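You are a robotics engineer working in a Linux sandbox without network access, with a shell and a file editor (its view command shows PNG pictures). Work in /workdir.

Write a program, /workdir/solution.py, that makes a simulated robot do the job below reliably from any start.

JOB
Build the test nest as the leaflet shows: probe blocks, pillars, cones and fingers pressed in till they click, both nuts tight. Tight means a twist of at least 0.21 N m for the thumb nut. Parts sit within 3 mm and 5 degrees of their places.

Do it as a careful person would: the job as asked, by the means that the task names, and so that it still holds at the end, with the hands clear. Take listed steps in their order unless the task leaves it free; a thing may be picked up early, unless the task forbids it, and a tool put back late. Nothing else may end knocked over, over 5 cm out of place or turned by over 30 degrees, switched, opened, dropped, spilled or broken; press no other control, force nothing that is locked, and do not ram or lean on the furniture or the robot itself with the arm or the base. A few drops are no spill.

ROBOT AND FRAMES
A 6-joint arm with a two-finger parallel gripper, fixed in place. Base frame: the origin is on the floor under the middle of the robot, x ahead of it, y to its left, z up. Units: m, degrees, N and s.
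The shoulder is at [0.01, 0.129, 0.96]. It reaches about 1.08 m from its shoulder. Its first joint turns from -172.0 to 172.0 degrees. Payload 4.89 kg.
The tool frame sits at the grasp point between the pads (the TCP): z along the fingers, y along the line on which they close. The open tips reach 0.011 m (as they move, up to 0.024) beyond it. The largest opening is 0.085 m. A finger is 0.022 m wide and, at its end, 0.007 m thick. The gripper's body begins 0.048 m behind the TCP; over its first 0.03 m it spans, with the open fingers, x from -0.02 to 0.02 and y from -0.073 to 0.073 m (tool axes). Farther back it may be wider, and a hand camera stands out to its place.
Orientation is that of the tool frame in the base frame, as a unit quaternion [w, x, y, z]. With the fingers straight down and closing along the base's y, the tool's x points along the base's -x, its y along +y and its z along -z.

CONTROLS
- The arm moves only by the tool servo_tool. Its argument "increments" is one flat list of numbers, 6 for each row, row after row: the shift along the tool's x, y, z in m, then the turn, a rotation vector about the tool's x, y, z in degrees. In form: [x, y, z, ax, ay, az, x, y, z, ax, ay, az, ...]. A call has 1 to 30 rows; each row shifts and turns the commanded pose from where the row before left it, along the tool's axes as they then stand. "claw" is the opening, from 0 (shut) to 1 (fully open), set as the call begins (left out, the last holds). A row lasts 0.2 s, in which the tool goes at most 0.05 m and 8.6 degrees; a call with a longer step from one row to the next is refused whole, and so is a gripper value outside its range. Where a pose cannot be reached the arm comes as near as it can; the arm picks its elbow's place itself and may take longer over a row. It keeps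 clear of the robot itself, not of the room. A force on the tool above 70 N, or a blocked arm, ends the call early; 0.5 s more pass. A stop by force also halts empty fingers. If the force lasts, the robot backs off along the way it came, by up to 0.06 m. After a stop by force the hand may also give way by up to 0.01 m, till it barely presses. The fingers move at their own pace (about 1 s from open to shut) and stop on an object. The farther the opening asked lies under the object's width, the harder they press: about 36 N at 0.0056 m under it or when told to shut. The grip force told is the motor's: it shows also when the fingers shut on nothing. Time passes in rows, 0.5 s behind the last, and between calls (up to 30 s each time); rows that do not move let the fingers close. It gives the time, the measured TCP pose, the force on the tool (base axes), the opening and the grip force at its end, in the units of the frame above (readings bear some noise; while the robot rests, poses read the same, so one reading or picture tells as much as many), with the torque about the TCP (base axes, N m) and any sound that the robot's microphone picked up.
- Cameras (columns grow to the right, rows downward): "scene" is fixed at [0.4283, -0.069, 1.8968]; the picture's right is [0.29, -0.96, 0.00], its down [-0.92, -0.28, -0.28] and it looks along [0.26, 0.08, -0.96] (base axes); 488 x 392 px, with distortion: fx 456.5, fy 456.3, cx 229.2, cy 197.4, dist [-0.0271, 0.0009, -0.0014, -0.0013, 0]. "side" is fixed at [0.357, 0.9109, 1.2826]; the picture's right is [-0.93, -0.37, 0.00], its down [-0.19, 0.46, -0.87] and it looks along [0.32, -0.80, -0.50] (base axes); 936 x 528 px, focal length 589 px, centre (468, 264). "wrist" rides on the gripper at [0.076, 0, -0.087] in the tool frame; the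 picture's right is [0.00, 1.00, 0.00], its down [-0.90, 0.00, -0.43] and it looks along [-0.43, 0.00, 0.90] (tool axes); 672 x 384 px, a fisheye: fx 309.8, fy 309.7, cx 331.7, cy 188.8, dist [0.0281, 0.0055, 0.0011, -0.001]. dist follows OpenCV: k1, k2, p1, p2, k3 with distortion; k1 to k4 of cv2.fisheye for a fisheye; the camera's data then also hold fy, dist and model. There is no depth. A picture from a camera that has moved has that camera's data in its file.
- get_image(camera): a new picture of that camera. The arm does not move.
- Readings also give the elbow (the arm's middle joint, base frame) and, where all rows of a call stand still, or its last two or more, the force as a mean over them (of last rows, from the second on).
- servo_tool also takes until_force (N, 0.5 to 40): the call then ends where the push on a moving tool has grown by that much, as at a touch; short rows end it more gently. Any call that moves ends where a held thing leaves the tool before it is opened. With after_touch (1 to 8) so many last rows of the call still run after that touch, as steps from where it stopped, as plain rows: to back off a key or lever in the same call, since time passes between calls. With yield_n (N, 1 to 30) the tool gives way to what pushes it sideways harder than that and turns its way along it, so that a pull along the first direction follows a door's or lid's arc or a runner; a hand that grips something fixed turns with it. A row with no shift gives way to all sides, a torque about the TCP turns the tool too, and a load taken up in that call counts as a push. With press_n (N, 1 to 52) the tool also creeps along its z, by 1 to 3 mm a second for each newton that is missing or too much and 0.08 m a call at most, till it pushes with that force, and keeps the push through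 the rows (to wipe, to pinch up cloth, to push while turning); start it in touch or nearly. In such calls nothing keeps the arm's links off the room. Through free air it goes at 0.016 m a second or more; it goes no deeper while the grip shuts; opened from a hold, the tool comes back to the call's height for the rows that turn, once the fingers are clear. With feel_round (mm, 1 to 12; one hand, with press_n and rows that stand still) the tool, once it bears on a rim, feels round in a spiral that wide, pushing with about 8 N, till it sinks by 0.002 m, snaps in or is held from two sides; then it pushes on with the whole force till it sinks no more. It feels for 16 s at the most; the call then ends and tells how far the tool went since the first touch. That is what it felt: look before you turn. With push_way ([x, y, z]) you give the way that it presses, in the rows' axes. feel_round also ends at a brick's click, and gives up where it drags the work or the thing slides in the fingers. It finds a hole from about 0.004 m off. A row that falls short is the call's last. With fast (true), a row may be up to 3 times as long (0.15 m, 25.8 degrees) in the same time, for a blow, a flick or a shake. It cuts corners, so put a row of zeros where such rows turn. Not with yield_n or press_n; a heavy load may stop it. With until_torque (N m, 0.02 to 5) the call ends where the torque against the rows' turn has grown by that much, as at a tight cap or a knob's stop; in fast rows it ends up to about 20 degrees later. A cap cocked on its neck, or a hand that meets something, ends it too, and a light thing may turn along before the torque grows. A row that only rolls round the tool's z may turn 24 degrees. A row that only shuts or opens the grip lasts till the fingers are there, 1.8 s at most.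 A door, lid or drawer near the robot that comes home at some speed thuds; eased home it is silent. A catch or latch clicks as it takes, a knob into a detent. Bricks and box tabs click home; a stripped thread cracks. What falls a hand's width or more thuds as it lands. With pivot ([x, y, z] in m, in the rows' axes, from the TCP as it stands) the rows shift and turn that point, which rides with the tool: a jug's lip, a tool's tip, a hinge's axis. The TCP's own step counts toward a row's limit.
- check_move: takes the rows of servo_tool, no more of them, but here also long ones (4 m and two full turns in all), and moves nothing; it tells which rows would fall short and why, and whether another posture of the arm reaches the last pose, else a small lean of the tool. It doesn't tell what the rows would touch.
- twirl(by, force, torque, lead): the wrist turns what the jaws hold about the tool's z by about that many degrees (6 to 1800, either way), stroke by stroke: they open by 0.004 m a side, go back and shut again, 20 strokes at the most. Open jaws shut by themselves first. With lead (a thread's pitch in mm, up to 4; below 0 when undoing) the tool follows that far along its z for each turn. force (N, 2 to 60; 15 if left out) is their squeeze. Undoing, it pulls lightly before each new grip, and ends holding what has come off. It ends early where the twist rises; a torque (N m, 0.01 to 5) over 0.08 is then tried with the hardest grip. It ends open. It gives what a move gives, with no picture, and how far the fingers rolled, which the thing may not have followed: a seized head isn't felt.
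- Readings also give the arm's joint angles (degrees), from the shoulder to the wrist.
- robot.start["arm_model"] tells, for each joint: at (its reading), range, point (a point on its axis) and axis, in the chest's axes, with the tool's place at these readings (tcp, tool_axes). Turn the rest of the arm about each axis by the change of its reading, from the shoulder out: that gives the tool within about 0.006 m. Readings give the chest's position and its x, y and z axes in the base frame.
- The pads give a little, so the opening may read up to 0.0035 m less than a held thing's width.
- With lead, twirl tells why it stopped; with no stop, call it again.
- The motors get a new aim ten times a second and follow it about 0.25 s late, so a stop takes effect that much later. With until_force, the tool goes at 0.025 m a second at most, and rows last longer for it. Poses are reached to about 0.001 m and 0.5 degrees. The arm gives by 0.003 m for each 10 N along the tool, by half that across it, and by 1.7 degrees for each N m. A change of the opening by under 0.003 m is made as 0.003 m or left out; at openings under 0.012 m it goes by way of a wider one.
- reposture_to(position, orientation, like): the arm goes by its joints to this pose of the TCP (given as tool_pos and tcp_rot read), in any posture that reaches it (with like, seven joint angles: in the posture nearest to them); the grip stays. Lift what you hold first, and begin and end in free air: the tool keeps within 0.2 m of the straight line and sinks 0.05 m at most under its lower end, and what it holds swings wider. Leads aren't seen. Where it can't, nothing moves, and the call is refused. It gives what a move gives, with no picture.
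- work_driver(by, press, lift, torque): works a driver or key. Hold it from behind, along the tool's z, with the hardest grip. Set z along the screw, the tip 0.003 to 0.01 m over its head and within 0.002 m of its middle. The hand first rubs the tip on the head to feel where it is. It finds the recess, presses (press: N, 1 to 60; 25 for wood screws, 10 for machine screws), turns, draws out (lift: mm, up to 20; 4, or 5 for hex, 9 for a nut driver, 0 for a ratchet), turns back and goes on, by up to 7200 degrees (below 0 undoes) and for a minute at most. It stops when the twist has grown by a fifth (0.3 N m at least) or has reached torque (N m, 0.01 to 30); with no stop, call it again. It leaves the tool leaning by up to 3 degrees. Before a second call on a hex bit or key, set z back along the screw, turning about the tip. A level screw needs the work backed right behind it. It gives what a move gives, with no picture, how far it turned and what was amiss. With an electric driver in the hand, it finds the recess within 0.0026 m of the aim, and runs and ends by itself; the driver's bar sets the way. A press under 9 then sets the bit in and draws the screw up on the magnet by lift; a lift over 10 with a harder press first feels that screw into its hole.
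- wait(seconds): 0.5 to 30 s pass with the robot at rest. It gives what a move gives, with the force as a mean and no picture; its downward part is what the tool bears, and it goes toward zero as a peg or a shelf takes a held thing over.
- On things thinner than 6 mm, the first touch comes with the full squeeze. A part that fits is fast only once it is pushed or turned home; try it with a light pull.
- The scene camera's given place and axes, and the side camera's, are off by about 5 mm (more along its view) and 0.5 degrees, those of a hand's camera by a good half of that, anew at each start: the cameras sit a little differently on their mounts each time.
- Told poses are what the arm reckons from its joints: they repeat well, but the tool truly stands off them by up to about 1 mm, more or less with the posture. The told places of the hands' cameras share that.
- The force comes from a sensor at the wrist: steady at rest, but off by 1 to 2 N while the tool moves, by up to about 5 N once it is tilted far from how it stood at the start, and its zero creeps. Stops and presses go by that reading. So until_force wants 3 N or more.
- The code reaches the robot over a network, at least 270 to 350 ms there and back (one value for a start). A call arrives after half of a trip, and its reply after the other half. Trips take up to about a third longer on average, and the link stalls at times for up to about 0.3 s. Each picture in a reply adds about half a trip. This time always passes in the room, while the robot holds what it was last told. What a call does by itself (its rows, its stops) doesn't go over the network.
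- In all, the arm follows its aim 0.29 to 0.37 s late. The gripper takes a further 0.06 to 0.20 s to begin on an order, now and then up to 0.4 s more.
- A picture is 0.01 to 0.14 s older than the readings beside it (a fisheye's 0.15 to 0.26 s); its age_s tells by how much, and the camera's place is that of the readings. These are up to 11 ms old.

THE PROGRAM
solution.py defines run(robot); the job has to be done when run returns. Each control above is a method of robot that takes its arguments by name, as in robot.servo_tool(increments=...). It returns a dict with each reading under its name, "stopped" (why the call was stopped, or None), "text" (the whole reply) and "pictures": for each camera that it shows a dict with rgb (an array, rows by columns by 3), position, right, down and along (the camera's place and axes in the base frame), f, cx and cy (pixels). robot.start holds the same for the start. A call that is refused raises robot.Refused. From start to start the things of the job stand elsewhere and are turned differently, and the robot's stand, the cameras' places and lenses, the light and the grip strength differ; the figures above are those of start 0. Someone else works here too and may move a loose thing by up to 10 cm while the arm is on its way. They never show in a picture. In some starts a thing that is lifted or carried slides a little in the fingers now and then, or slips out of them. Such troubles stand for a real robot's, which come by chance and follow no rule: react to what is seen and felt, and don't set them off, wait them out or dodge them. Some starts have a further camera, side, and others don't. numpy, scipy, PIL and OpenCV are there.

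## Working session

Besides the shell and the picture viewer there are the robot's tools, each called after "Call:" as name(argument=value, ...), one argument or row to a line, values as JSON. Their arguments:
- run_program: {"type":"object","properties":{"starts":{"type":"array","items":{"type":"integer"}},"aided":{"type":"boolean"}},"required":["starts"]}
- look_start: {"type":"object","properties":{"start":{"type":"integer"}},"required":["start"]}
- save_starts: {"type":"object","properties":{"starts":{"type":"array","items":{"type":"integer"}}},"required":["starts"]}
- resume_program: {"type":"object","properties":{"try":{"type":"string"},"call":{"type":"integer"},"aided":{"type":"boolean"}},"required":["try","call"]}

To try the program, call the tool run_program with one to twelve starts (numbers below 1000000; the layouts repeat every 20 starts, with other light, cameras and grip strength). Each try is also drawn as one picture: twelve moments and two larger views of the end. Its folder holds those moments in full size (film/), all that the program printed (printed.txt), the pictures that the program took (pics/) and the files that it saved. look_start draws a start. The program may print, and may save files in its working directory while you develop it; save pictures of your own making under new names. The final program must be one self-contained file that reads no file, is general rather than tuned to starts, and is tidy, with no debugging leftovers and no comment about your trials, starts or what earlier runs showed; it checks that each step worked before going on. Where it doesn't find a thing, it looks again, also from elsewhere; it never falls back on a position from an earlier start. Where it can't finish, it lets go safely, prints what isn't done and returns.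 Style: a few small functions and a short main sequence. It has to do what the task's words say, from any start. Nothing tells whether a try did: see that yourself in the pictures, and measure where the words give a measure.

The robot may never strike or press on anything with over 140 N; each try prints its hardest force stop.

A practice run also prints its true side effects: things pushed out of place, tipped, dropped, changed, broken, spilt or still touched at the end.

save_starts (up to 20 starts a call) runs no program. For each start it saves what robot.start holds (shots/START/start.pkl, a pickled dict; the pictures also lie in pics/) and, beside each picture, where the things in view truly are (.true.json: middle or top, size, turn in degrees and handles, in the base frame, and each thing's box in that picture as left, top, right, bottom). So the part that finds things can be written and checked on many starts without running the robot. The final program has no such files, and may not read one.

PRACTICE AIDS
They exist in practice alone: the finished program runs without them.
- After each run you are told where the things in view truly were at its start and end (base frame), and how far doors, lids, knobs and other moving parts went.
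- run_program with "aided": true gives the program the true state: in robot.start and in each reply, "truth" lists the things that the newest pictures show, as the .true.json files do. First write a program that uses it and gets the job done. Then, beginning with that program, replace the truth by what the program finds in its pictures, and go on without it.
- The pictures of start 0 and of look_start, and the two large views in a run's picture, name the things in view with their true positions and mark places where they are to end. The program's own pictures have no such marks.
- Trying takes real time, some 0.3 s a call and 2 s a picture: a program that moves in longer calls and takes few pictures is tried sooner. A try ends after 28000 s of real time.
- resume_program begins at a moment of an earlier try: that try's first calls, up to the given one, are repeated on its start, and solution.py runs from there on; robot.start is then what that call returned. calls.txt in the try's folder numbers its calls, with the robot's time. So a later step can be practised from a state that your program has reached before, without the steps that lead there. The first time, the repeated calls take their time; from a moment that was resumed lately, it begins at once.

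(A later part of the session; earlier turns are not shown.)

```bash
cd /workdir && cat src/c_vision.py src/d_find.py
```

```text
# ------------------------------------------------------------------ pictures

SHADES = {  # weights of red, green and blue that make a colour stand out
    'red': (1.2, -2, .8), 'blue': (-1.5, 0, 1.5), 'gold': (.7, .7, -1.4), 'orange': (1, 0, -1),
    'olive': (0, 2, -2), 'green': (-1.5, 3, -1.5), 'lime': (-1, 1, 0), 'pale': (-.5, -.5, 1),
    'white': (.3, .5, 1.2), 'dark': (-.33, -.33, -.33), 'hole': (-.33, -.33, -.33)}


@dataclass
class Lens:
    """What is learnt about the hand camera: the error of its mount and its colour cast."""
    mount: np.ndarray = field(default_factory=lambda: np.eye(4))
    tint: np.ndarray = field(default_factory=lambda: np.ones(3))
    calibrated: bool = False


class View:
    """A picture of the hand camera, with the fingers masked out."""

    def __init__(self, picture, lens, opening):
        self.rgb, self.lens, self.shades = picture['rgb'], lens, {}
        axes = np.array([picture['right'], picture['down'], picture['along']]).T
        self.told = pose(Rotation.from_matrix(axes).as_matrix(), 1000 * np.array(picture['position']))
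        self.focal = np.array([picture['f'], picture['fy']])
        self.middle = np.array([picture['cx'], picture['cy']])
        self.bend = np.r_[picture['dist'][::-1], 1]
        self.free = np.zeros(self.rgb.shape[:2], np.uint8)
        self.free[4:-4, 4:-4] = norm(np.mgrid[4:self.rgb.shape[0] - 4, 4:self.rgb.shape[1] - 4].T - self.middle[::-1], axis=2).T < 350
        self.hide(finger_solids(opening), self.told @ inv(CAMERA))

    def hide(self, solids, T):
        """Mask out what some solids at a pose cover."""
        for solid in solids:
            hull = cv2.convexHull(self.pixels(placed(T, solid)).round().astype(np.int32))
            cv2.fillConvexPoly(self.free, hull, 0)
            cv2.polylines(self.free, [hull], True, 0, 4 if self.lens.calibrated else 30)

    @property
    def pose(self):
        return self.told @ self.lens.mount

    def pixels(self, points):
        q = placed(inv(self.pose), points)
        r = np.hypot(q[..., 0], q[..., 1]) + 1e-9
        a = np.arctan2(r, q[..., 2])
        return q[..., :2] * (a * np.polyval(self.bend, a * a) / r)[..., None] * self.focal + self.middle

    def shows(self, uv):
        return sample(self.free, uv) > 0

    def shade(self, name):
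        """How strongly each pixel has a colour, or for 'light' how bright its surroundings are."""
        if name not in self.shades:
            rgb = self.rgb / np.float32(self.lens.tint)
            if name == 'light':
                self.shades[name] = cv2.GaussianBlur(rgb.max(axis=2), (0, 0), 2.5) + 15
            else:
                self.shades[name] = cv2.GaussianBlur(rgb @ np.float32(SHADES[name]), (0, 0), 0.7)
        return self.shades[name]


def sample(image, uv):
    """The image's values at an array of places, 0 outside it."""
    flat = np.float32(uv).reshape(-1, 2)
    grid = np.resize(flat, (len(flat) // 512 + 1, 512, 2))
    values = cv2.remap(image, grid, None, cv2.INTER_LINEAR)
    return values.reshape(-1, *image.shape[2:])[:len(flat)].reshape(*uv.shape[:-1], *image.shape[2:])


# ------------------------------------------------------------------ fitting outlines

def rim(corners):
    """The silhouette of a convex shape given in camera axes: its corners in order, or None if unseen."""
    if corners[:, 2].min() < 10:
        return None
    if is_flat(corners):
        facing = unit(np.cross(corners[1] - corners[0], corners[2] - corners[1])) @ unit(corners.mean(axis=0))
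        if facing > -0.2:
            return None
    return corners[cv2.convexHull(np.float32(corners[:, :2] / corners[:, 2:]), returnPoints=False).ravel()]


def is_flat(corners):
    return abs((corners - corners[0]) @ unit(np.cross(corners[1] - corners[0], corners[2] - corners[1]))).max() < 1e-3


def covered(loop, points):
    a, p = loop[:, :2] / loop[:, 2:], points[:, :2] / points[:, 2:]
    side, to = unit(np.roll(a, -1, axis=0) - a), p[:, None] - a
    return (side[:, 0] * to[..., 1] - side[:, 1] * to[..., 0] > -0.003).all(axis=1)


def outline(marks, T, view, ground=None):
    """Points along the visible outlines of a thing at pose T: {shade: (points, pixels, outward normals)}."""
    to_camera = inv(view.pose) @ T
    loops = [(shade, rim(placed(to_camera, corners)), is_flat(corners)) for shade, corners in marks]
    loops = [entry for entry in loops if entry[1] is not None]
    found = {}
    for shade, loop, _ in loops:
        closed = np.r_[loop, loop[:1]]
        run = np.r_[0, np.cumsum(norm(np.diff(closed[:, :2] / closed[:, 2:], axis=0), axis=1))]
        count = int(np.clip(run[-1] * view.focal[0] / 2, 12, 70))
        at = (np.arange(count) + 0.5) * run[-1] / count
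        edge = np.searchsorted(run, at) - 1
        along = closed[edge + 1] - closed[edge]
        points = closed[edge] + along * ((at - run[edge]) / (run[edge + 1] - run[edge]))[:, None]
        keep = np.ones(count, bool)
        for other_shade, other, flat in loops:
            if other is not loop and other_shade == shade and not flat:
                keep &= ~covered(other, points)
        found.setdefault(shade, []).append(np.stack([points, points + 0.1 * unit(along)])[:, keep])
    for shade, pairs in found.items():
        points, ahead = placed(view.pose, np.concatenate(pairs, axis=1))
        uv = view.pixels(points)
        normal = unit(view.pixels(ahead) - uv)[:, ::-1] * (1, -1)
        keep = view.shows(uv)
        if ground is not None:
            keep &= ground.in_sight(points, view.pose[:3, 3])
        found[shade] = points[keep], uv[keep], normal[keep]
    return {shade: entry for shade, entry in found.items() if len(entry[0])}


def edge_strength(view, shade, uv, normal):
    """From 0 to 1, how clearly the shade falls off along the normals at these pixels."""
    image, across = view.shade(shade), normal[..., ::-1] * (1, -1)
    fall = sample(image, uv - normal) - sample(image, uv + normal)
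    skew = abs(sample(image, uv - across) - sample(image, uv + across))
    contrast = np.maximum(fall - skew, 0) / (sample(view.shade('light'), uv) + 1)
    return contrast ** 2 / (contrast ** 2 + 0.07 ** 2)


def edge_offsets(view, shade, uv, normal, reach):
    """How far along each normal the picture has its edge, and how clear that edge is."""
    steps = np.arange(-reach - 1, reach + 1.1, 0.5)
    profile = sample(view.shade(shade), uv[:, None] + steps[:, None] * normal[:, None])
    fall, steps = profile[:, :-2] - profile[:, 2:], steps[1:-1]
    peak = (fall[:, 1:-1] >= fall[:, :-2]) & (fall[:, 1:-1] > fall[:, 2:])
    best = 1 + np.argmax(peak * fall[:, 1:-1] / (1 + (steps[1:-1] / reach) ** 2), axis=1)
    rows = np.arange(len(uv))
    left, top, right = (fall[rows, best + k] for k in (-1, 0, 1))
    offset = steps[best] + np.clip(0.25 * (right - left) / (2 * top - left - right + 1e-6), -0.25, 0.25)
    return offset, peak[rows, best - 1] * edge_strength(view, shade, uv + offset[:, None] * normal, normal)


def leverage(frame, points, pull):
    """How pixels respond when the points shift and turn along the axes of a frame."""
    R = frame[:3, :3]
    return np.c_[pull @ R, np.radians(np.cross(points - frame[:3, 3], pull) @ R)]


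def fit(marks, T, views, slack, reach=4, ground=None, frame=None, mount_slack=None):
    """Refine a pose so that the marks' outlines lie on the pictures' edges.

    slack tells how far it may shift and turn along the axes of frame (the room's, if none is given).
    With mount_slack the camera's mount is refined along with it.
    """
    frame = pose(place=T[:3, 3]) if frame is None else frame
    prior = np.r_[slack, np.zeros(6) if mount_slack is None else mount_slack]
    stiffness, state = np.diag(1 / (prior ** 2 + 1e-10)), np.zeros(12)
    start, lens = inv(frame) @ T, views[0].lens
    mount = lens.mount
    for span in np.maximum(reach * np.array([1, 1, 0.7, 0.5, 0.3, 0.2]), 1.5):
        rows = []
        for view in views:
            for shade, (points, uv, normal) in outline(marks, T, view, ground).items():
                pull = np.stack([((view.pixels(points + 0.1 * d) - uv) * normal).sum(axis=1) for d in (X, Y, Z)], 1) * 10
                rows.append(np.c_[leverage(frame @ twist(state[:6]), points, pull), -leverage(view.pose, points, pull),
                                  np.transpose(edge_offsets(view, shade, uv, normal, span))])
        if not rows:
            break
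        rows = np.concatenate(rows)
        J, offset, clarity, step = rows[:, :12], rows[:, 12], rows[:, 13], np.zeros(12)
        for scale in (span, span / 2, span / 3, span / 3):
            weighted = J.T * (0.6 * clarity / (1 + ((offset - J @ step) / scale) ** 2) ** 2)
            step = np.linalg.solve(weighted @ J + stiffness, weighted @ offset - stiffness @ state)
        state += step
        T = frame @ twist(state[:6]) @ start
        if mount_slack is not None:
            lens.mount = mount @ twist(state[6:])
    return T


def agreement(marks, T, views, ground=None):
    """From 0 to 1, how much of the marks' outlines the pictures bear out."""
    strengths = [edge_strength(view, shade, uv, normal) for view in views
                 for shade, (_, uv, normal) in outline(marks, T, view, ground).items()]
    return sum(s.sum() for s in strengths) / (sum(map(len, strengths)) + 5)


def slide(marks, T, views, shifts):
    """The shift of a pose that the pictures bear out best: (agreement, pose)."""
    total, count = np.zeros(len(shifts)), 5
    middle = placed(T, marks[0][1].mean(axis=0))
    for view in views:
        moves = view.pixels(middle + shifts) - view.pixels(middle)
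        for shade, (_, uv, normal) in outline(marks, T, view).items():
            total += edge_strength(view, shade, uv[::2] + moves[:, None], normal[::2]).sum(axis=1)
            count += len(uv[::2])
    return total.max() / count, shift(*shifts[total.argmax()]) @ T


def tinge(kind, T, views):
    """From 0 to 1, how well a kind's telling spots have their shade, in the worst view that shows them."""
    shares = []
    for view in views if kind.spots else []:
        to_camera = inv(view.pose) @ T
        body = rim(placed(to_camera, kind.solids[0]))
        shown = [(shade, view.pixels(placed(T, points))) for shade, points in kind.spots
                 if body is not None and covered(body, placed(to_camera, points)).mean() < 0.5]
        shares.append(max((np.clip(sample(view.shade(shade), uv) / (sample(view.shade('light'), uv) + 1), 0, 0.5).mean() * 2
                           for shade, uv in shown), default=np.nan))
    return np.nanmean(shares) if np.isfinite(shares).any() else 0.2 * bool(kind.spots)


# ------------------------------------------------------------------ what stands on the table

class Ground:
    """The height of the table and of the things on it, on a grid of 1 mm."""
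    CORNER, SIZE = np.array([200, -800]), np.array([1050, 1650])

    def __init__(self, things, clutter=()):
        height = np.full(self.SIZE, TABLE, np.float32)
        for x, y in self.cells(np.reshape(clutter, (-1, 3))):
            height[x - 2:x + 3, y - 2:y + 3] = TABLE + 16
        self.heights = {0: height}
        self.holes = [placed(thing.pose, shape.mean(axis=0)) for thing in things
                      for shade, shape in thing.marks if shade == 'hole']
        for thing in things:
            for solid in thing.kind.solids:
                self.add(placed(thing.pose, solid))

    def cells(self, points):
        return np.clip((points[..., :2] - self.CORNER).round().astype(int), 0, self.SIZE - 1)

    def add(self, corners):
        cells = self.cells(corners)
        low, high = cells.min(axis=0), cells.max(axis=0) + 1
        inside = np.zeros(high - low, np.uint8)
        cv2.fillConvexPoly(inside, cv2.convexHull(np.int32(cells - low)[:, ::-1].copy()), 1)
        x, y = np.nonzero(inside) + low[:, None]
        top = np.full(len(x), corners[:, 2].max())
        for a, b, c, d in ConvexHull(corners).equations:
            if c > 0.4:
                top = np.minimum(top, -(a * (x + self.CORNER[0]) + b * (y + self.CORNER[1]) + d) / c)
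        self.heights[0][x, y] = np.maximum(self.heights[0][x, y], top)

    def at(self, points, spread=0):
        """The greatest height within spread of each point."""
        if spread not in self.heights:
            kernel = cv2.getStructuringElement(cv2.MORPH_ELLIPSE, (2 * spread + 1,) * 2)
            self.heights[spread] = cv2.dilate(self.heights[0], kernel)
        cells = self.cells(points)
        return self.heights[spread][cells[..., 0], cells[..., 1]]

    def clearance(self, points, spread):
        return (points[:, 2] - self.at(points, spread)).min()

    def takes(self, thing, within):
        """Whether there is a hole under each of a thing's pegs."""
        return all(any(norm((placed(thing.pose, X * x) - hole)[:2]) < within for hole in self.holes)
                   for x in thing.kind.pegs)

    def in_sight(self, points, eye):
        rays = points[:, None] + np.arange(6, 100, 4)[:, None] * unit(eye - points)[:, None]
        return (rays[..., 2] > self.at(rays) - 1).all(axis=1)


# ------------------------------------------------------------------ finding things in pictures

def mosaic(views, ground, lift, step):
    """A map of what lies that high over the ground, the table's colour as 1, and its cells' places.

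    Each cell comes from the view that sees it most nearly from above.
    """
    xs, ys = np.arange(340, 1120, step), np.arange(-720, 760, step)
    places = np.stack(np.broadcast_arrays(xs[:, None], ys, 0), axis=-1).astype(np.float32)
    places[..., 2] = ground.at(places) + lift
    image, slant = np.ones(places.shape, np.float32), np.full(places.shape[:2], 1.0)
    for view in views:
        x, y, height = view.pose[:3, 3] - (0, 0, TABLE)
        here = np.hypot(xs[:, None] - x, ys - y) / height
        cells = here < slant
        uv = view.pixels(places[cells])
        cells[cells.copy()] = shown = view.shows(uv)
        white = np.percentile(view.rgb[40:230, 100:570].mean(axis=2), 70) * view.lens.tint
        image[cells], slant[cells] = sample(view.rgb, uv[shown]) / white, here[cells]
    return image, places


def patches(image, shade, shapes, step):
    """Where a mosaic shows the outline of these shapes in that shade, the clearest first: (cell, yaw)."""
    values = cv2.GaussianBlur(image @ np.float32(SHADES[shade]), (0, 0), 1)
    slopes = np.gradient(values) / (cv2.GaussianBlur(image.max(axis=2), (0, 0), 2) + 0.1)
    slopes /= np.hypot(*slopes) + (0.04 if shade in ('white', 'dark') else 0.1)
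    radius = norm(np.concatenate(shapes)[:, :2], axis=1).max()
    reach = int(radius / step) + 3
    best, best_yaw = np.zeros(values.shape), np.zeros(values.shape)
    for yaw in np.arange(0, 360 if len(shapes) > 1 else 180, np.clip(350 / radius, 3, 30)):
        footprint = np.zeros((8 * (2 * reach + 1),) * 2, np.float32)
        for shape in shapes:
            corners = 8 * (placed(turn(Z, yaw), shape)[:, 1::-1] / step + reach + 0.5)
            cv2.fillConvexPoly(footprint, cv2.convexHull(np.int32(corners)), 1)
        edges = np.gradient(cv2.resize(footprint, None, fx=1 / 8, fy=1 / 8, interpolation=cv2.INTER_AREA))
        response = sum(cv2.filter2D(slope, -1, edge) for slope, edge in zip(slopes, edges)) / np.hypot(*edges).sum()
        best_yaw[response > best] = yaw
        best = np.maximum(best, response)
    peaks = np.argwhere((best == ndimage.maximum_filter(best, int(min(1.4 * radius, 30) / step))) & (best > 0.15))
    return [(cell, best_yaw[cell]) for cell in sorted(map(tuple, peaks), key=lambda cell: -best[cell])]


def nearest_views(views, point, number):
    seeing = [view for view in views if view.shows(view.pixels(point + tile(20, 20, 0))).all()]
    return sorted(seeing, key=lambda view: norm(view.pose[:3, 3] - point))[:number]


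def guesses(kind, stance, place, yaws=None):
    """Things at rest with their plainest mark over a place on a top, turned in each of these ways."""
    x, y, _ = placed(stance.rest, stance.marks[0][1]).mean(axis=0)
    if yaws is None:
        yaws = [0] if is_round(kind) and stance.rest[2, 2] > 0.9 else range(0, 360, 15)
    return [Thing(kind, stance.marks, shift(*place) @ turn(Z, yaw) @ shift(-x, -y) @ stance.rest) for yaw in yaws]


def is_round(kind):
    return len(kind.solids[0]) > 8


def is_upright(thing):
    return thing.pose[2, 2] > 0.9


def merit(thing, views, weight=0.3):
    return thing.score + weight * tinge(thing.kind, thing.pose, views)


def doubt(thing, ground):
    """What it takes off a block's score that its pegs would stick into something."""
    if ground is None or not thing.kind.spots or is_upright(thing) and ground.takes(thing, 4):
        return 0
    return 0.1 * (ground.clearance(placed(thing.pose, [(x, 0, -8) for x in thing.kind.pegs]), 0) < -1)


def shifts_within(reach, step, heights=(0,)):
    line = np.arange(-reach, reach + 0.1, step)
    return np.array(list(product(line, line, heights)))


def refined(thing, views, ground):
    """A thing whose pose is roughly right, fitted to the pictures."""
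    kind, T = thing.kind, thing.pose
    slack = (10, 10, 0, 0, 0, 5) if kind in FIXTURES else (5, 5, 5, 10, 10, 10) if len(views) > 1 else (5, 5, 1, 1, 1, 10)
    if kind.large:
        T = fit(thing.marks[:1], T, views, slack, 10, ground, pose(place=thing.middle))
        T = slide(thing.marks, T, views, shifts_within(9, 1.5))[1]
    T = fit(thing.marks, T, views, slack, 4, ground, pose(place=placed(T, kind.middle)))
    return replace(thing, pose=T, score=agreement(thing.marks, T, views, ground) * (angle(thing.pose[2, :3], T[2, :3]) < 45))


def match(things, views, reach, ground=None):
    """The one of several rough guesses that, once refined, fits the pictures best."""
    large, stances = things[0].kind.large, {}
    shifts = shifts_within(reach, 2) if large else shifts_within(reach, 1.5, (0, 7, 14))
    for thing in things:
        thing.score, thing.pose = slide(thing.marks[:1] if large else thing.marks, thing.pose, views, shifts)
        stances.setdefault(tuple(thing.pose[2, :3].round(2)), []).append(thing)
    best = [thing for alike in stances.values()
            for thing in sorted(alike, key=lambda thing: -merit(thing, views))[:max(2, 4 // len(stances))]]
    return max((refined(thing, views, ground) for thing in best),
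               key=lambda thing: merit(thing, views, 0.15) - doubt(thing, ground))


def settled(thing, views, ground):
    """The thing laid flat on the top under it, if the pictures allow that."""
    kind, up = thing.kind, thing.pose[2, :3]
    flat = np.eye(3)[abs(up).argmax()] * np.sign(up[abs(up).argmax()])
    if is_round(kind) and not flat[2]:
        flat = unit(up * (1, 1, 0))
    T = aligned(thing.pose, flat, Z, kind.middle)
    gap = placed(T, kind.solids[0])[:, 2].min() - ground.at(thing.middle)
    rests = -9 < gap < 3
    T = fit(thing.marks, raised(T, -gap * rests), views, (2, 2, 0.6 if rests else 2, 0, 0, 5), 3, ground, pose(place=thing.middle))
    laid = replace(thing, pose=T, score=agreement(thing.marks, T, views, ground))
    allowed = 0 if kind.large else 0.08 if rests or flat[2] else 0.02
    return laid if laid.score - doubt(laid, ground) > thing.score - allowed and angle(up, flat) < 12 else thing


def likely_poses(thing, ground):
    """The ways in which a thing may lie about where it was last seen."""
    kind, rough = thing.kind, [replace(thing)]
    if kind is BAR:
        level = shift(*thing.middle) @ turn(Z, np.degrees(np.arctan2(*thing.pose[1::-1, 0])))
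        rough += [Thing(BAR, BAR_EDGE if roll else BAR_TOP, level @ turn(X, roll) @ shift(*-BAR.middle), seated=thing.seated)
                  for roll in (0, -25, 25)]
    elif not kind.large:
        place = np.r_[thing.middle[:2], ground.at(thing.middle)]
        stances = kind.stances + [replace(kind.stances[0], rest=shift(z=6) @ turn(X, 20) @ kind.stances[0].rest)] * bool(kind.spots)
        rough += [guess for stance in stances for guess in guesses(kind, stance, place)]
    return [guess for guess in rough if not (kind is CONE and is_upright(guess) and not ground.takes(guess, 12))] or rough


def identify(thing, views, ground, reach):
    """The thing that close pictures show about where one was seen before, whichever way it lies.

    One that stands with no holes for its pegs is taken to stand on its head.
    """
    found = settled(match(likely_poses(thing, ground), views, reach, ground), views, ground)
    found.score *= is_possible(found, ground)
    if is_upright(found) and not ground.takes(found, 4):
        found.pose = found.pose @ shift(*found.kind.middle) @ turn(X, 180) @ shift(*-found.kind.middle)
    return found


def is_possible(thing, ground):
    """Whether a thing can be where it seems to be: not sunk into a top, in mid-air, or balanced on its peg."""
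    if thing.kind is CONE and is_upright(thing) and not ground.takes(thing, 6):
        return False
    return thing.kind.large or (thing.middle[2] - ground.at(thing.middle) > 2
                                and ground.clearance(placed(thing.pose, thing.kind.solids[0]), 0) < 19)


def covers(thing, point, margin=0):
    """Whether a point lies over or under the box around a thing."""
    corners = placed(thing.pose, np.concatenate(thing.kind.solids))
    return cv2.pointPolygonTest(cv2.convexHull(np.float32(corners[:, :2])), np.float32(point[:2]).tolist(), True) > -margin


def is_same_place(thing, other):
    return not other.kind.large and norm(thing.middle - other.middle) < 10


def plausibility(thing, known, ground):
    """From 0 to 1: a small thing is hardly a known one again, or the edge of a large one."""
    under = [other.kind for other in known if not thing.kind.large and covers(other, thing.middle, 3)]
    if not is_possible(thing, ground) or FINGER in under:
        return 0
    return 0.7 if {BASE, CARRIER, BAR} & set(under) else 1


def templates(kind):
    """How a kind shows in a mosaic: (stance, shapes, that mosaic's lift and step)."""
    if kind is LEAFLET:
        yield from ((kind.stances[0], [tile(91, depth, 0)], (40, 3)) for depth in (35, 55, 22))
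        return
    for stance in kind.stances:
        shade, first = stance.marks[0][0], placed(stance.rest, stance.marks[0][1])
        shapes = [placed(stance.rest, shape) - first.mean(axis=0) for s, shape in stance.marks if s == shade]
        lift = min(first[:, 2].mean() // 4 * 4 + 2, 40)
        yield (stance, shapes[:1], (24, 3)) if kind.large else (stance, shapes, (lift, 1.5))


def search(kind, views, known, ground, mosaics):
    """All that looks like a kind in pictures of the whole table and is not a known thing, the likeliest first."""
    others = [thing for thing in known if kind.large or thing.kind not in (BASE, HOLDER, CARRIER, BAR)]
    found = []
    for stance, shapes, setting in templates(kind):
        if setting not in mosaics:
            mosaics[setting] = mosaic(views, ground, *setting)
        image, places = mosaics[setting]
        neutral = cv2.blur(np.float32(np.ptp(image, axis=2) < 0.15), (int(240 / setting[1]),) * 2)
        peaks = (peak for peak in patches(image, stance.marks[0][0], shapes, setting[1])
                 if neutral[peak[0]] > 0.45 - 0.25 * (kind is CARRIER) and not any(covers(thing, places[peak[0]]) for thing in others))
        for cell, yaw in islice(peaks, 20 if kind.large else 8 + 3 * kind.count):
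            near = nearest_views(views, places[cell], 3 if views[0].lens.calibrated else 1)
            if not near:
                continue
            yaws = range(-120, -59, 6) if kind is LEAFLET else (yaw, yaw + 180) if kind.large else None
            thing = match(guesses(kind, stance, places[cell] - (0, 0, setting[0]), yaws), near, 16 if kind.large else 6)
            thing.score = merit(thing, near) * plausibility(thing, known, ground)
            found.append(thing)
            if sum(thing.score > 0.7 for thing in found) >= kind.count:
                break
    found.sort(key=lambda thing: -thing.score)
    return [thing for i, thing in enumerate(found) if not any(covers(better, thing.middle) for better in found[:i])]
```

```bash
cd /workdir && cat src/e_reach.py src/f_grasp.py src/g_arm.py
```

```text
# ------------------------------------------------------------------ where the arm can go

SHOULDER = np.array([60.0, 0, 960])
UPPER_ARM, FOREARM, SIDESTEP, WRIST, HAND = 425, 392, 134, 100, 242
JOINT_SHELLS = np.array([np.r_[disc(45, -depth), disc(20, -depth)] for depth in (100, 95, 80, 70)])
NO_LOAD = np.zeros((1, 3))
JOINT_RANGES = np.array([(-167, 167), (-92, 109), (10, 161), (-63, 270), (11, 169), (-173, 173)])


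def arm_plane(pan):
    """The normal of the plane that the arm bends in, and the direction in it at an angle from upright."""
    out = np.array([np.cos(pan), np.sin(pan), 0])
    return np.array([-out[1], out[0], 0]), lambda a: np.sin(a) * out + np.cos(a) * Z


def linkage(joints):
    """The tool's pose at these joint angles, and the middles of the joints from the elbow on."""
    pan, lift, elbow, bend, swing, roll = np.radians(joints)
    side, ray = arm_plane(pan)
    ahead, up = ray(lift + elbow - bend + np.pi / 2), ray(lift + elbow - bend)
    chain = SHOULDER + np.cumsum([UPPER_ARM * ray(lift), FOREARM * ray(lift + elbow), SIDESTEP * side, WRIST * ahead], 0)
    z = np.cos(swing) * side - np.sin(swing) * up
    x = -np.cos(roll) * ahead - np.sin(roll) * np.cross(z, ahead)
    return pose(np.c_[x, np.cross(z, x), z], chain[-1] + HAND * z), chain


def joints_for(T):
    """The joint angles for a tool pose, elbow up."""
    x, z = T[:3, 0], T[:3, 2]
    wrist = T[:3, 3] - HAND * z - SHOULDER
    pan = np.arctan2(wrist[1], wrist[0]) - np.arcsin(min(SIDESTEP / np.hypot(*wrist[:2]), 1))
    side, ray = arm_plane(pan)
    pitch = np.arctan2(-z @ ray(np.pi / 2), -z[2])
    ahead = ray(pitch + np.pi / 2)
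    far, high = (wrist - WRIST * ahead) @ np.c_[ray(np.pi / 2), Z]
    elbow = np.arccos(np.clip((far ** 2 + high ** 2 - UPPER_ARM ** 2 - FOREARM ** 2) / (2 * UPPER_ARM * FOREARM), -1, 1))
    lift = np.arctan2(far, high) - np.arctan2(FOREARM * np.sin(elbow), UPPER_ARM + FOREARM * np.cos(elbow))
    return np.degrees([pan, lift, elbow, lift + elbow - pitch, np.arccos(np.clip(z @ side, -1, 1)),
                       np.arctan2(-x @ np.cross(z, ahead), -x @ ahead)])


def in_reach(T, spare=0):
    joints = joints_for(T)
    return ((joints > JOINT_RANGES[:, 0] + spare) & (joints < JOINT_RANGES[:, 1] - spare)).all()


def raised(T, height):
    return shift(z=height) @ T


def steps(A, B, length):
    """Poses on the straight way from A to B, at most that far apart."""
    way = between(A, B)
    count = int(max(norm(way[:3]) / length, norm(way[3:]) / 8)) + 1
    return [A @ twist(way * (i + 1) / count) for i in range(count)]


def swing(A, B, length, straight):
    """Poses on the way from A to B, at most that far apart, turned as if all joints turned evenly.

    The tool goes straight, or else along the arc that those joints give.
    """
    first, last = joints_for(A), joints_for(B)
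    count = int(abs(last - first).max() * 6 / length) // 2 + 1
    while True:
        poses = [linkage(joints)[0] for joints in np.linspace(first, last, count + 1)[1:]]
        if straight:
            poses = [pose(T[:3, :3], place) for T, place in zip(poses, np.linspace(A[:3, 3], B[:3, 3], count + 1)[1:])]
        ways = np.array([between(*pair) for pair in zip([A] + poses, poses)])
        excess = max(norm(ways[:, :3], axis=1).max() / length, norm(ways[:, 3:], axis=1).max() / min(length / 3.5, 8))
        if excess <= 1:
            return poses
        count = int(count * excess) + 1


def is_clear(ground, T, opening, spread):
    """Whether the arm reaches a pose and stands free in it, the finger pads by that much to all sides."""
    if not in_reach(T):
        return False
    pads, links, body = hand_points(round(opening))
    return (ground.clearance(placed(T, pads), spread) > -1.5 and ground.clearance(placed(T, links), spread + 3) > 2
            and ground.clearance(placed(T, body), 15) > 4
            and ground.clearance((linkage(joints_for(T))[1][:, None] + JOINT_SHELLS).reshape(-1, 3), 25) > 0)


def is_roomy(ground, T, opening, load):
    """Whether the hand and its load can pass through a pose with room to spare."""
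    return is_clear(ground, raised(T, -15), opening, 12) and ground.clearance(placed(T, load), 12) > 15


def exits(ground, T, opening, load):
    """Poses with room to spare that a straight line leads to from T, the nearest first."""
    inward = unit((SHOULDER - T[:3, 3]) * (1, 1, 0))
    for rise, pulls in [(r, (0, r / 2, r)) for r in (0, 25, 50, 80, 120, 170, 230)] + [(200, (200,))]:
        for pull in pulls:
            U = shift(*inward * pull + Z * rise) @ T
            if in_reach(U) and (not pull or all(is_clear(ground, P, opening, 2) and ground.clearance(placed(P, load), 2) > 0
                                                for P in steps(T, U, 10))):
                if is_roomy(ground, U, opening, load):
                    yield U
                break


def route(ground, start, goal, opening, load):
    """Poses that lead from start to goal and clear everything, or None. A load goes slowly and, if it can, straight."""
    pairs = product(exits(ground, start, opening, load), exits(ground, goal, opening, load))
    pairs = sorted(pairs, key=lambda pair: norm(pair[0] - start) + norm(pair[1] - goal))
    pace, manners = (47, [False]) if load is NO_LOAD else (20, [True, False])
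    for straight, (A, B) in product(manners, pairs):
        if all(is_roomy(ground, T, opening, load) for T in swing(A, B, 20, straight)):
            return steps(start, A, pace) + swing(A, B, pace, straight) + steps(B, goal, min(pace, 30))
    return None


# ------------------------------------------------------------------ choosing a grasp

DOWN = turn(Y, 180)
TILTS = [side * tilt for tilt in (5, 10, 15, 20, 30, 40, 50, 60) for side in (1, -1)] + [0]


@dataclass
class Grasp:
    hold: np.ndarray   # the tool's pose in the thing's frame
    width: float
    worth: float
    short: float = 0   # how far over its place the thing has to be let go
    rough: bool = False  # the thing may turn as the fingers close
    spread: int = 5    # the room that the pads have around them

    @property
    def opening(self):
        return self.width + (7 if self.spread > 1 else 4.5)

    def pads(self, T):
        """Where the open finger tips are when the thing is at pose T."""
        return placed(T @ self.hold, [(0, side * (self.opening / 2 + 3), tip(self.opening)) for side in (-1, 1)])


def pinches(thing):
    """Where two fingers can close on a thing, in its frame: (direction, width, points of contact midway)."""
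    kind, up = thing.kind, thing.pose[2, :3]
    low, high = kind.solids[0].min(axis=0), kind.solids[0].max(axis=0)
    if is_round(kind):
        line = np.arange(0.5, kind.solids[0][20, 2])[:, None] * Z
        ways = [turn(Z, yaw)[:3, 0] for yaw in range(0, 180, 15)] if abs(up[2]) > 0.9 else [unit(np.cross(Z, up))]
        found = [(way, high[0] - low[0], line) for way in ways]
    else:
        grid = [np.arange(a + 1.5, b, 3) for a, b in zip(low, high)]
        found = [(way, high[k] - low[k], np.array(list(product(*grid[:k], [kind.middle[k]], *grid[k + 1:]))))
                 for k, way in enumerate((X, Y, Z)[:2 + (kind is BAR)])]
    if kind.pegs:
        ends = np.repeat([(x, 0, (kind.top - kind.peg_length) / 2) for x in kind.pegs], 8, axis=0)
        found.append((Z, kind.top + kind.peg_length, ends))
    return [(way, width, contact) for way, width, contact in found if abs(way @ up) < 0.55 and width < 60]


def rough_pinches(thing):
    """Pinches for a round thing that lies hemmed in: askew, or by the ends of its body, above the peg."""
    kind, up = thing.kind, thing.pose[2, :3]
    if not is_round(kind) or abs(up[2]) > 0.5:
        return
    corners, length = np.concatenate(kind.solids), kind.solids[0][20, 2]
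    across = unit(np.cross(Z, up)), np.linspace(1, length - 1, 6), 30
    lengthwise = Z, np.repeat([-kind.peg_length, kind.top], 3), 24
    for (way, stretch, most), share in product((across, lengthwise), (-1, -0.5, 0.5, 1)):
        askew, contact = placed(turn(up, share * most), way), stretch[:, None] * Z
        low, high = (corners @ askew).min(), (corners @ askew).max()
        if high - low < 60:
            yield askew, high - low, contact + askew * ((low + high) / 2 - contact.mean(axis=0) @ askew)
    if kind is PILLAR:
        yield Z, length, np.tile(kind.middle + 5.3 * up, (6, 1))


def plate_grasps(kind):
    (x, y, z), yaw, width, short = kind.hold
    for tilt, flip in product((0, 8, -8, 15, -15), (0, 180)):
        frame = shift(x, y, z) @ turn(Z, yaw + flip) @ DOWN @ turn(Y, tilt)
        yield Grasp(frame @ shift(z=-tip(width) - 11 * np.sin(np.radians(abs(tilt)))), width, 1 - abs(tilt) / 30, short)


def grasps(thing, goal_up, margin, steepest, rough):
    """Ways to hold a thing that is to be set down with its direction goal_up pointing up.

    The pads stay clear of what it rests on now, and by margin of what it will rest on.
    The hand then leans by no more than steepest.
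    """
    up, body = thing.pose[2, :3], thing.kind.solids[0]
    floors = [(up, (body @ up).min() + 0.5), (goal_up, (body @ goal_up).min() + margin)]
    for (across, width, contact), tilt in product((rough_pinches if rough else pinches)(thing), TILTS):
        above_peg = rough and across is Z
        down = unit((up @ across) * across - up)
        frame = pose(np.c_[np.cross(across, down), across, down], contact.mean(axis=0)) @ turn(Y, tilt)
        slant = angle(-frame[:3, 2], goal_up)
        x, _, z = placed(inv(frame), contact).T
        for offset in () if slant > steepest else range(-8, 9) if steepest > 30 else (0,):
            corners = placed(frame, tile(22, width + 13, 0, offset))
            depths = [((corners @ n).min() - level) / -(frame[:3, 2] @ n) for n, level in floors]
            deepest = min(*depths, z.min() + (2 - 11 * abs(np.sin(np.radians(tilt))) if above_peg else 20))
            for depth in deepest - np.array([0, 2.5, 5, 8]):
                firmness = min(np.clip(np.minimum(11 - abs(x - offset), depth - z) / 2, 0, 1).sum() / 12, 1)
                short = max(0.5 - margin - (depths[1] - depth) * np.cos(np.radians(slant)), 0)
                worth = firmness - (tilt ** 2 + slant ** 2) / 30000 - (abs(offset) / 2 + deepest - depth + 3 * short) / 100
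                for flip in (0, 180) if firmness > 0.25 else ():
                    yield Grasp(frame @ shift(offset, 0, depth - tip(width)) @ turn(Z, flip), width, worth, short, rough)


def backed_off(T, distance):
    """A tool pose drawn back upward, square to the line on which the fingers close."""
    return shift(*unit(Z - T[2, 1] * T[:3, 1]) * distance) @ T


def is_workable(ground, T, grasp, spread, rise):
    return (in_reach(T, 2) and is_clear(ground, T, grasp.opening, spread) and is_clear(ground, T, grasp.width, 1)
            and all(is_clear(ground, backed_off(T, d), grasp.opening, spread) for d in (10, 28, max(rise, 45) + 5)))


def choose_grasp(thing, goals, ground, candidates, rise):
    """The best grasp that can take a thing and bring it to one of these poses: (grasp, goal), or None."""
    candidates = [replace(grasp, spread=spread, worth=grasp.worth - cost)
                  for grasp in candidates for spread, cost in ((5, 0), (3, 0.1), (1, 0.3))]
    dead_ends = Counter()
    for grasp in sorted(candidates, key=lambda grasp: -grasp.worth) if goals else ():
        taking, attitude = thing.pose @ grasp.hold, tuple(grasp.hold[:3, :3].round(2).ravel())
        if dead_ends[attitude] >= 4 or not is_workable(ground, taking, grasp, grasp.spread, 45):
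            continue
        for spread in (8, 2):
            open_to = [goal for goal in goals
                       if is_workable(ground, raised(goal @ grasp.hold, grasp.short), grasp, spread, rise)]
            if open_to:
                return grasp, min(open_to, key=lambda goal: strain(goal @ grasp.hold, taking))
        dead_ends[attitude] += 1
    return None


def strain(T, other, travel=0.3):
    """How far the joints at a pose are from an easy posture, and from those at another pose."""
    joints = joints_for(T)
    return norm((joints - (0, 0, 80, 0, 90, 0)) * (0, 0, 1, 0, 1, 0.3)) + travel * norm(joints - joints_for(other))


# ------------------------------------------------------------------ moving the arm

NUT_PITCH, NUT_TORQUE = 1.25, 0.3


class Setback(Exception):
    """Something went otherwise than planned."""


class Unfinished(Exception):
    """The job cannot be brought any further."""


class Arm:
    def __init__(self, robot):
        self.robot = robot
        self.read(robot.start)

    def read(self, reply):
        w, x, y, z = reply['tcp_rot']
        self.pose = pose(Rotation.from_quat([x, y, z, w]).as_matrix(), 1000 * np.array(reply['tool_pos']))
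        self.opening, self.stopped, self.text = 1000 * reply['opening'], reply['stopped'], reply['text']
        self.fell_short = 'out of reach' in self.text
        self.is_empty, self.down = self.opening < 4, (-self.pose[2, :3]).tolist()

    def call(self, control, **arguments):
        try:
            reply = getattr(self.robot, control)(**arguments)
        except self.robot.Refused as refusal:
            raise Setback(f'{control} was refused: {refusal}')
        self.read(reply)
        return reply

    def follow(self, poses, **options):
        """Pass through these poses. Tells whether the arm got to the end without a stop."""
        rows = [between(A, B) / (1000, 1000, 1000, 1, 1, 1) for A, B in zip([self.pose] + poses, poses)]
        for i in range(0, len(rows), 30):
            self.call('servo_tool', increments=np.ravel(rows[i:i + 30]).tolist(), **options)
            if self.stopped or self.fell_short:
                return False
        return True

    def travel(self, poses):
        if not self.follow(poses):
            raise Setback(f'the arm was stopped on its way: {self.stopped or "out of reach"}')

    def move(self, T):
        self.travel(steps(self.pose, T, 20))

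    def feel_to(self, T, force=5, pace=3):
        """Move gently to a pose, or until something is touched. Tells whether something was."""
        return not self.follow(steps(self.pose, T, pace), until_force=force)

    def press(self, force, feel=4):
        """Press straight down, feeling round for the hole. Tells whether it clicked."""
        self.call('servo_tool', increments=[0.0] * 12, press_n=force, push_way=self.down, feel_round=feel)
        return 'snap' in self.text or 'click' in self.text

    def wiggle(self, radius):
        """Circle while pressing down lightly. Unlike feeling round, this keeps the hand from tipping."""
        circle = [placed(turn(Z, 60 * i), X * radius * min(i / 8, 1, (18 - i) / 3)) for i in range(1, 19)]
        self.follow([shift(*place) @ self.pose for place in circle], press_n=4, push_way=self.down)

    def twirl(self, by):
        """Turn a nut along its thread. Tells how far it went, and whether it has become tight."""
        reply = self.call('twirl', by=by, force=20, torque=NUT_TORQUE, lead=np.sign(by) * NUT_PITCH)
        return reply['fingers rolled'], 'rose to the torque' in self.text

    def grip(self, opening):
        self.call('servo_tool', increments=[0.0] * 18, claw=min(opening / 85, 1))
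```

```bash
cd /workdir && cat src/h_cell.py src/z_main.py
```

```text
# ------------------------------------------------------------------ knowing where things are

SURE = 0.63  # the agreement from which on a small thing counts as seen
UNSEEN = Thing(Kind('all that may stand there', [box(900, 1600, 0, 125, 700), np.r_[
    tile(400, 1600, 0, 960), tile(250, 1600, 260, 1035)]], []), [], shift(z=TABLE))


def camera_poses(target, distance):
    """Tool poses that turn the camera on a point, in groups from straight above to well aslant."""
    bearing = np.degrees(np.arctan2(target[1], target[0]))
    for lean, sides in ((0, (0,)), (12, (0,)), (24, (0, 60, -60)), (36, (0, 60, -60))):
        yield [shift(*target) @ turn(Z, bearing + side) @ turn(Y, -lean) @ turn(Z, yaw) @ turn(X, 180)
               @ shift(z=-distance) @ turn(X, -8) @ inv(CAMERA) for side in sides for yaw in range(0, 360, 30)]


def dark_clutter(views, things):
    """Points on the rests and trays that stand among the known things."""
    image, places = mosaic(views, Ground([]), 14, 3)
    dark = ndimage.binary_opening(image.max(axis=2) < 0.55, np.ones((3, 3)))
    return places[dark & (Ground(things).at(places, 20) < TABLE + 1)]


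class Cell:
    """The arm, its camera, and what is known of the things on the table."""

    def __init__(self, robot):
        self.arm, self.lens = Arm(robot), Lens()
        self.things, self.hints, self.clutter = [], [], ()
        self.misses = []  # where finger tips came down in vain
        self.unclicked = 0  # presses in vain since the last click
        self.held = None  # the thing in the hand, its pose in the tool's frame

    def one(self, kind):
        return next(thing for thing in self.things if thing.kind is kind)

    def seated(self, kind):
        return sum(thing.seated for thing in self.things if thing.kind is kind)

    def ground(self, without=None):
        return Ground([thing for thing in self.things if thing is not without], self.clutter)

    def tops(self, without=None):
        """The ground that small things may rest on."""
        return Ground([thing for thing in self.things if thing.kind.large and thing.kind is not LEAFLET
                       and thing is not without])

    def go(self, goal, ground):
        """Bring the tool to a pose by a way that clears everything."""
        arm, held = self.arm, self.held
        load = placed(held.pose, surface(held.kind.solids, 10)) if held else NO_LOAD
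        poses = route(ground, arm.pose, goal, arm.opening, load)
        if poses is None:
            raise Setback('no free way leads there')
        arm.travel([B for A, B in zip([arm.pose] + poses, poses) if not np.allclose(A, B)] + [goal])

    def picture(self):
        return View(self.arm.robot.get_image(camera='wrist')['pictures']['wrist'], self.lens, self.arm.opening)

    def look(self, target, distance, ground, sides=(0,)):
        """Pictures of a point from as nearly above as the arm can, moved sideways by each of sides."""
        arm, mark = self.arm, np.array([[*target[:2], max(target[2] + 12, ground.at(target))]])
        for group in camera_poses(target, distance):
            for T in sorted(filter(in_reach, group), key=lambda T: strain(T, arm.pose, 1)):
                stops = [T @ shift(y=side) for side in sides]
                if all(in_reach(U, 2) and is_roomy(ground, U, arm.opening, NO_LOAD)
                       and ground.in_sight(mark, placed(U, CAMERA[:3, 3]))[0] for U in stops):
                    views = []
                    for U in stops:
                        self.go(U, ground)
                        views.append(self.picture())
                    return views
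        return self.look(target, distance + 40, ground, sides) if distance < 400 else []

    def scan(self, stagger):
        """Pictures of the whole table."""
        self.arm.grip(0)
        ground, views, way = Ground(self.things + [UNSEEN]), [], -1 if self.arm.pose[1, 3] > 0 else 1
        for x in (450, 630, 810):
            for y in range(-520, 560, 210)[::way]:
                views += self.look(np.array([x + stagger / 2, y + stagger, TABLE]), 330, ground)
            way = -way
        tint = np.median([np.percentile(view.rgb[40:230, 100:570], 70, axis=(0, 1)) for view in views], axis=0)
        self.lens.tint = tint / tint.mean()
        return views

    def take_stock(self, views, kinds):
        """Find all loose things of these kinds anew in pictures of the whole table."""
        self.things = [thing for thing in self.things if thing.seated or thing.kind not in kinds]
        self.hints = [hint for hint in self.hints if hint.kind not in kinds]
        ground, mosaics = Ground([]) if kinds[0].large else self.tops(), {}
        for kind in kinds:
            missing = kind.count - sum(thing.kind is kind for thing in self.things)
            found = search(kind, views, self.things, ground, mosaics)[:missing + 4] if missing else []
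            sure = [thing for thing in found[:missing] if thing.score > (0.65 if kind is LEAFLET else 0.44)]
            if missing and not sure and kind in FIXTURES:
                raise Setback(f'the {kind.name} was not found')
            self.things += sure
            self.hints += [thing for thing in found[len(sure):] if thing.score > 0.25]

    def survey(self, stagger=0):
        views = self.scan(stagger)
        if not self.lens.calibrated:
            self.take_stock(views, FIXTURES)
            self.calibrate()
        self.take_stock(views, LARGE_KINDS)
        for kind in FIXTURES:
            self.one(kind).seated = True
        self.take_stock(views, SMALL_KINDS)
        self.clutter = dark_clutter(views, self.things)

    def calibrate(self):
        """Learn how the camera sits on its mount, from pictures of the base taken from all sides."""
        base, ground, views = self.one(BASE), self.ground(), []
        above = [T for distance, lean, first in ((230, 0, 0), (300, 2, 1))
                 for T in list(camera_poses(base.middle, distance))[lean][first:12:3]
                 if in_reach(T, 2) and is_roomy(ground, T, self.arm.opening, NO_LOAD)]
        for T in sorted(above, key=lambda T: joints_for(T)[5]):
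            self.go(T, ground)
            views.append(self.picture())
        body, holes = base.marks[:1], base.marks[1:]
        T = fit(body, base.pose, views, (10, 10, 0, 0, 0, 5), 10, mount_slack=(3, 3, 0, 0.1, 0.1, 0.1))
        for reach in (4, 2, 2):
            T = fit(holes, T, views, (3, 3, 0, 0, 0, 1), reach, mount_slack=(3, 3, 3, 0.4, 0.4, 0.4))
            T = max(T, T @ turn(Z, 180), key=lambda T: agreement(holes, T, views))
        if agreement(holes, T, views) < 0.5:
            self.lens.mount = np.eye(4)
            raise Setback('the holes of the base were not made out')
        base.pose, base.seated, self.lens.calibrated = T, True, True

    def inspect(self, thing, least=SURE, chase=True):
        """Look closely where a thing was seen. Gives the thing as it is now, or None if it is gone."""
        large = thing.kind.large
        self.arm.grip(0)
        views = self.look(thing.middle, 240 if large else 175, self.ground(), (-45, 45) if large else (-35, 35))
        self.track(views)
        self.things = [other for other in self.things if other is not thing]
        self.hints = [hint for hint in self.hints if hint is not thing]
        if not views:
            return None
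        tops, least = self.tops(), least - 0.15 * large
        found = identify(thing, views, tops, 9)
        if found.score < 0.75 - 0.2 * large:
            nearby = search(thing.kind, views, self.things, Ground([]) if large else tops, {})[:2]
            found = max([found] + [identify(other, views, tops, 3) for other in nearby], key=lambda other: other.score)
        if found.score < least - 0.1 or any(is_same_place(found, other) for other in self.things):
            return None
        self.things.append(found)
        if chase and norm(found.middle - thing.middle) > 30:
            return self.inspect(found, least, False)
        if found.score < least:
            self.hints.append(self.things.pop())
            return None
        self.review_neighbours(found, views, tops)
        return found

    def review_neighbours(self, thing, views, tops):
        for other in self.things:
            if other is not thing and not other.kind.large and not other.seated and norm(other.middle - thing.middle) < 70:
                fresh = identify(other, views, tops, 4.5)
                if fresh.score > SURE and not is_same_place(fresh, thing):
                    other.marks, other.pose, other.score = fresh.marks, fresh.pose, fresh.score

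    def track(self, views):
        """Follow the holder and the base, which slide under a push, with all that sits on them."""
        for host in (self.one(HOLDER), self.one(BASE)):
            if any(norm((view.pose[:3, 3] - host.middle)[:2]) < 180 for view in views):
                ground = self.ground(host)
                seen = refined(host, views, ground)
                if seen.score > max(0.6, agreement(host.marks, host.pose, views, ground) + 0.15 + 0.15 * (host.kind is BASE)):
                    change = seen.pose @ inv(host.pose)
                    for thing in [thing for thing in self.things if covers(host, thing.middle) and thing.middle[2] > TABLE + 7]:
                        thing.pose = change @ thing.pose

    def relocate(self, host):
        self.arm.grip(0)
        self.track(self.look(host.middle, 240, self.ground(), (-45, 45)))

    def missed(self, thing):
        """How often the fingers have tried in vain to take a thing where it is."""
        return sum(norm(miss - thing.middle) < 30 for miss in self.misses) // 2

    def loose(self, kind):
        """Loose things of a kind as they were last seen, the handiest first, and then what else may be one."""
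        things = [thing for thing in self.things if thing.kind is kind and not thing.seated]
        things.sort(key=lambda thing: -thing.score - (abs(thing.pose[2, 2]) > 0.9) - covers(self.one(BASE), thing.middle))
        hints = [hint for hint in self.hints if hint.kind is kind]
        return sorted(things + hints, key=self.missed)


# ------------------------------------------------------------------ the job

STEPS = ([(RED, BASE, shift(-40, 18) @ turn(Z, 90)), (YELLOW, BASE, shift(34, 22)), (BLUE, BASE, shift(0, -28))]
         + [(PILLAR, BASE, shift(*p)) for p in PILLAR_HOLES] + [(CARRIER, BASE, shift(z=25))]
         + [(CONE, CARRIER, shift(*p, 8)) for p in CONE_HOLES] + [(BOARD, CARRIER, shift(z=8))]
         + [(SLEEVE, BASE, shift(*p, 33)) for p in RODS] + [(BAR, BASE, shift(z=73))]
         + [(NUT, BASE, shift(*p, 85)) for p in RODS] + [(FINGER, BAR, shift(*p, 12)) for p in FINGER_HOLES])


def plan_room(cell, thing):
    """A move that takes away a loose neighbour of a thing, or None."""
    for other in list(cell.things):
        if other is not thing and not other.kind.large and not other.seated and covers(thing, other.middle, 35):
            other = cell.inspect(other)
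            if other and is_upright(other):
                move = plan_standing(cell, other)
            else:
                move = other and (plan_laying(cell, other) or plan_standing(cell, other) or plan_laying(cell, other, True))
            if move:
                return move
    return None


def choose_move(cell, thing, host, seat):
    """The next move for a part, or for a neighbour that keeps the fingers from taking it well."""
    move, was_missed = plan_next(cell, thing, host, seat), cell.missed(thing) % 2
    if move and not was_missed and (move.grasp.worth > FIRM or covers(cell.one(HOLDER), thing.middle, -20)):
        return move
    room = plan_room(cell, thing)
    return room if room and was_missed else best_of([room, plan_next(cell, thing, host, seat)])


def advance(cell, kind, host, seat):
    """Look for a part of a kind, all over the table if need be, and bring it one move nearer to its seat."""
    for stagger, least in ((None, SURE), (50, SURE), (-50, SURE - 0.07), (0, SURE - 0.14)):
        if stagger is not None:
            cell.survey(stagger)
        for thing in cell.loose(kind):
            thing = cell.inspect(thing, least)
            if not thing:
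                continue
            if not kind.pegs and kind is not NUT and sits_at(thing, cell.one(host).pose @ seat):
                thing.pose, thing.seated = cell.one(host).pose @ seat, True
                return
            move = choose_move(cell, thing, host, seat)
            if move:
                return carry_out(cell, move)
    raise Unfinished(f'no {kind.name} can be taken')


def install(cell, kind, host, seat):
    """Move parts until one more of a kind sits in the nest."""
    before, setbacks = cell.seated(kind), 0
    for _ in range(16):
        try:
            if setbacks % 3 == 2:
                cell.relocate(cell.one(BASE))
            advance(cell, kind, host, seat)
        except Setback as setback:
            setbacks += 1
            print(f'Trying again: {setback}.')
        if cell.seated(kind) > before:
            return
    raise Unfinished(f'the {kind.name} could not be fitted')


def find_things(cell):
    for stagger in (0, 50, -50, 25, -25):
        try:
            return cell.survey(stagger)
        except Setback as setback:
            print(f'Looking again: {setback}.')
    raise Unfinished('the base, the holder and the leaflet were not all found')


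def run(robot):
    cell, done = Cell(robot), 0
    try:
        find_things(cell)
        for step in STEPS:
            install(cell, *step)
            done += 1
        print('The test nest is built.')
    except Unfinished as reason:
        print(f'Stopped: {reason}. Not fitted: {", ".join(kind.name for kind, _, _ in STEPS[done:])}.')
    with suppress(Setback):
        cell.arm.move(raised(cell.arm.pose, 80))
```

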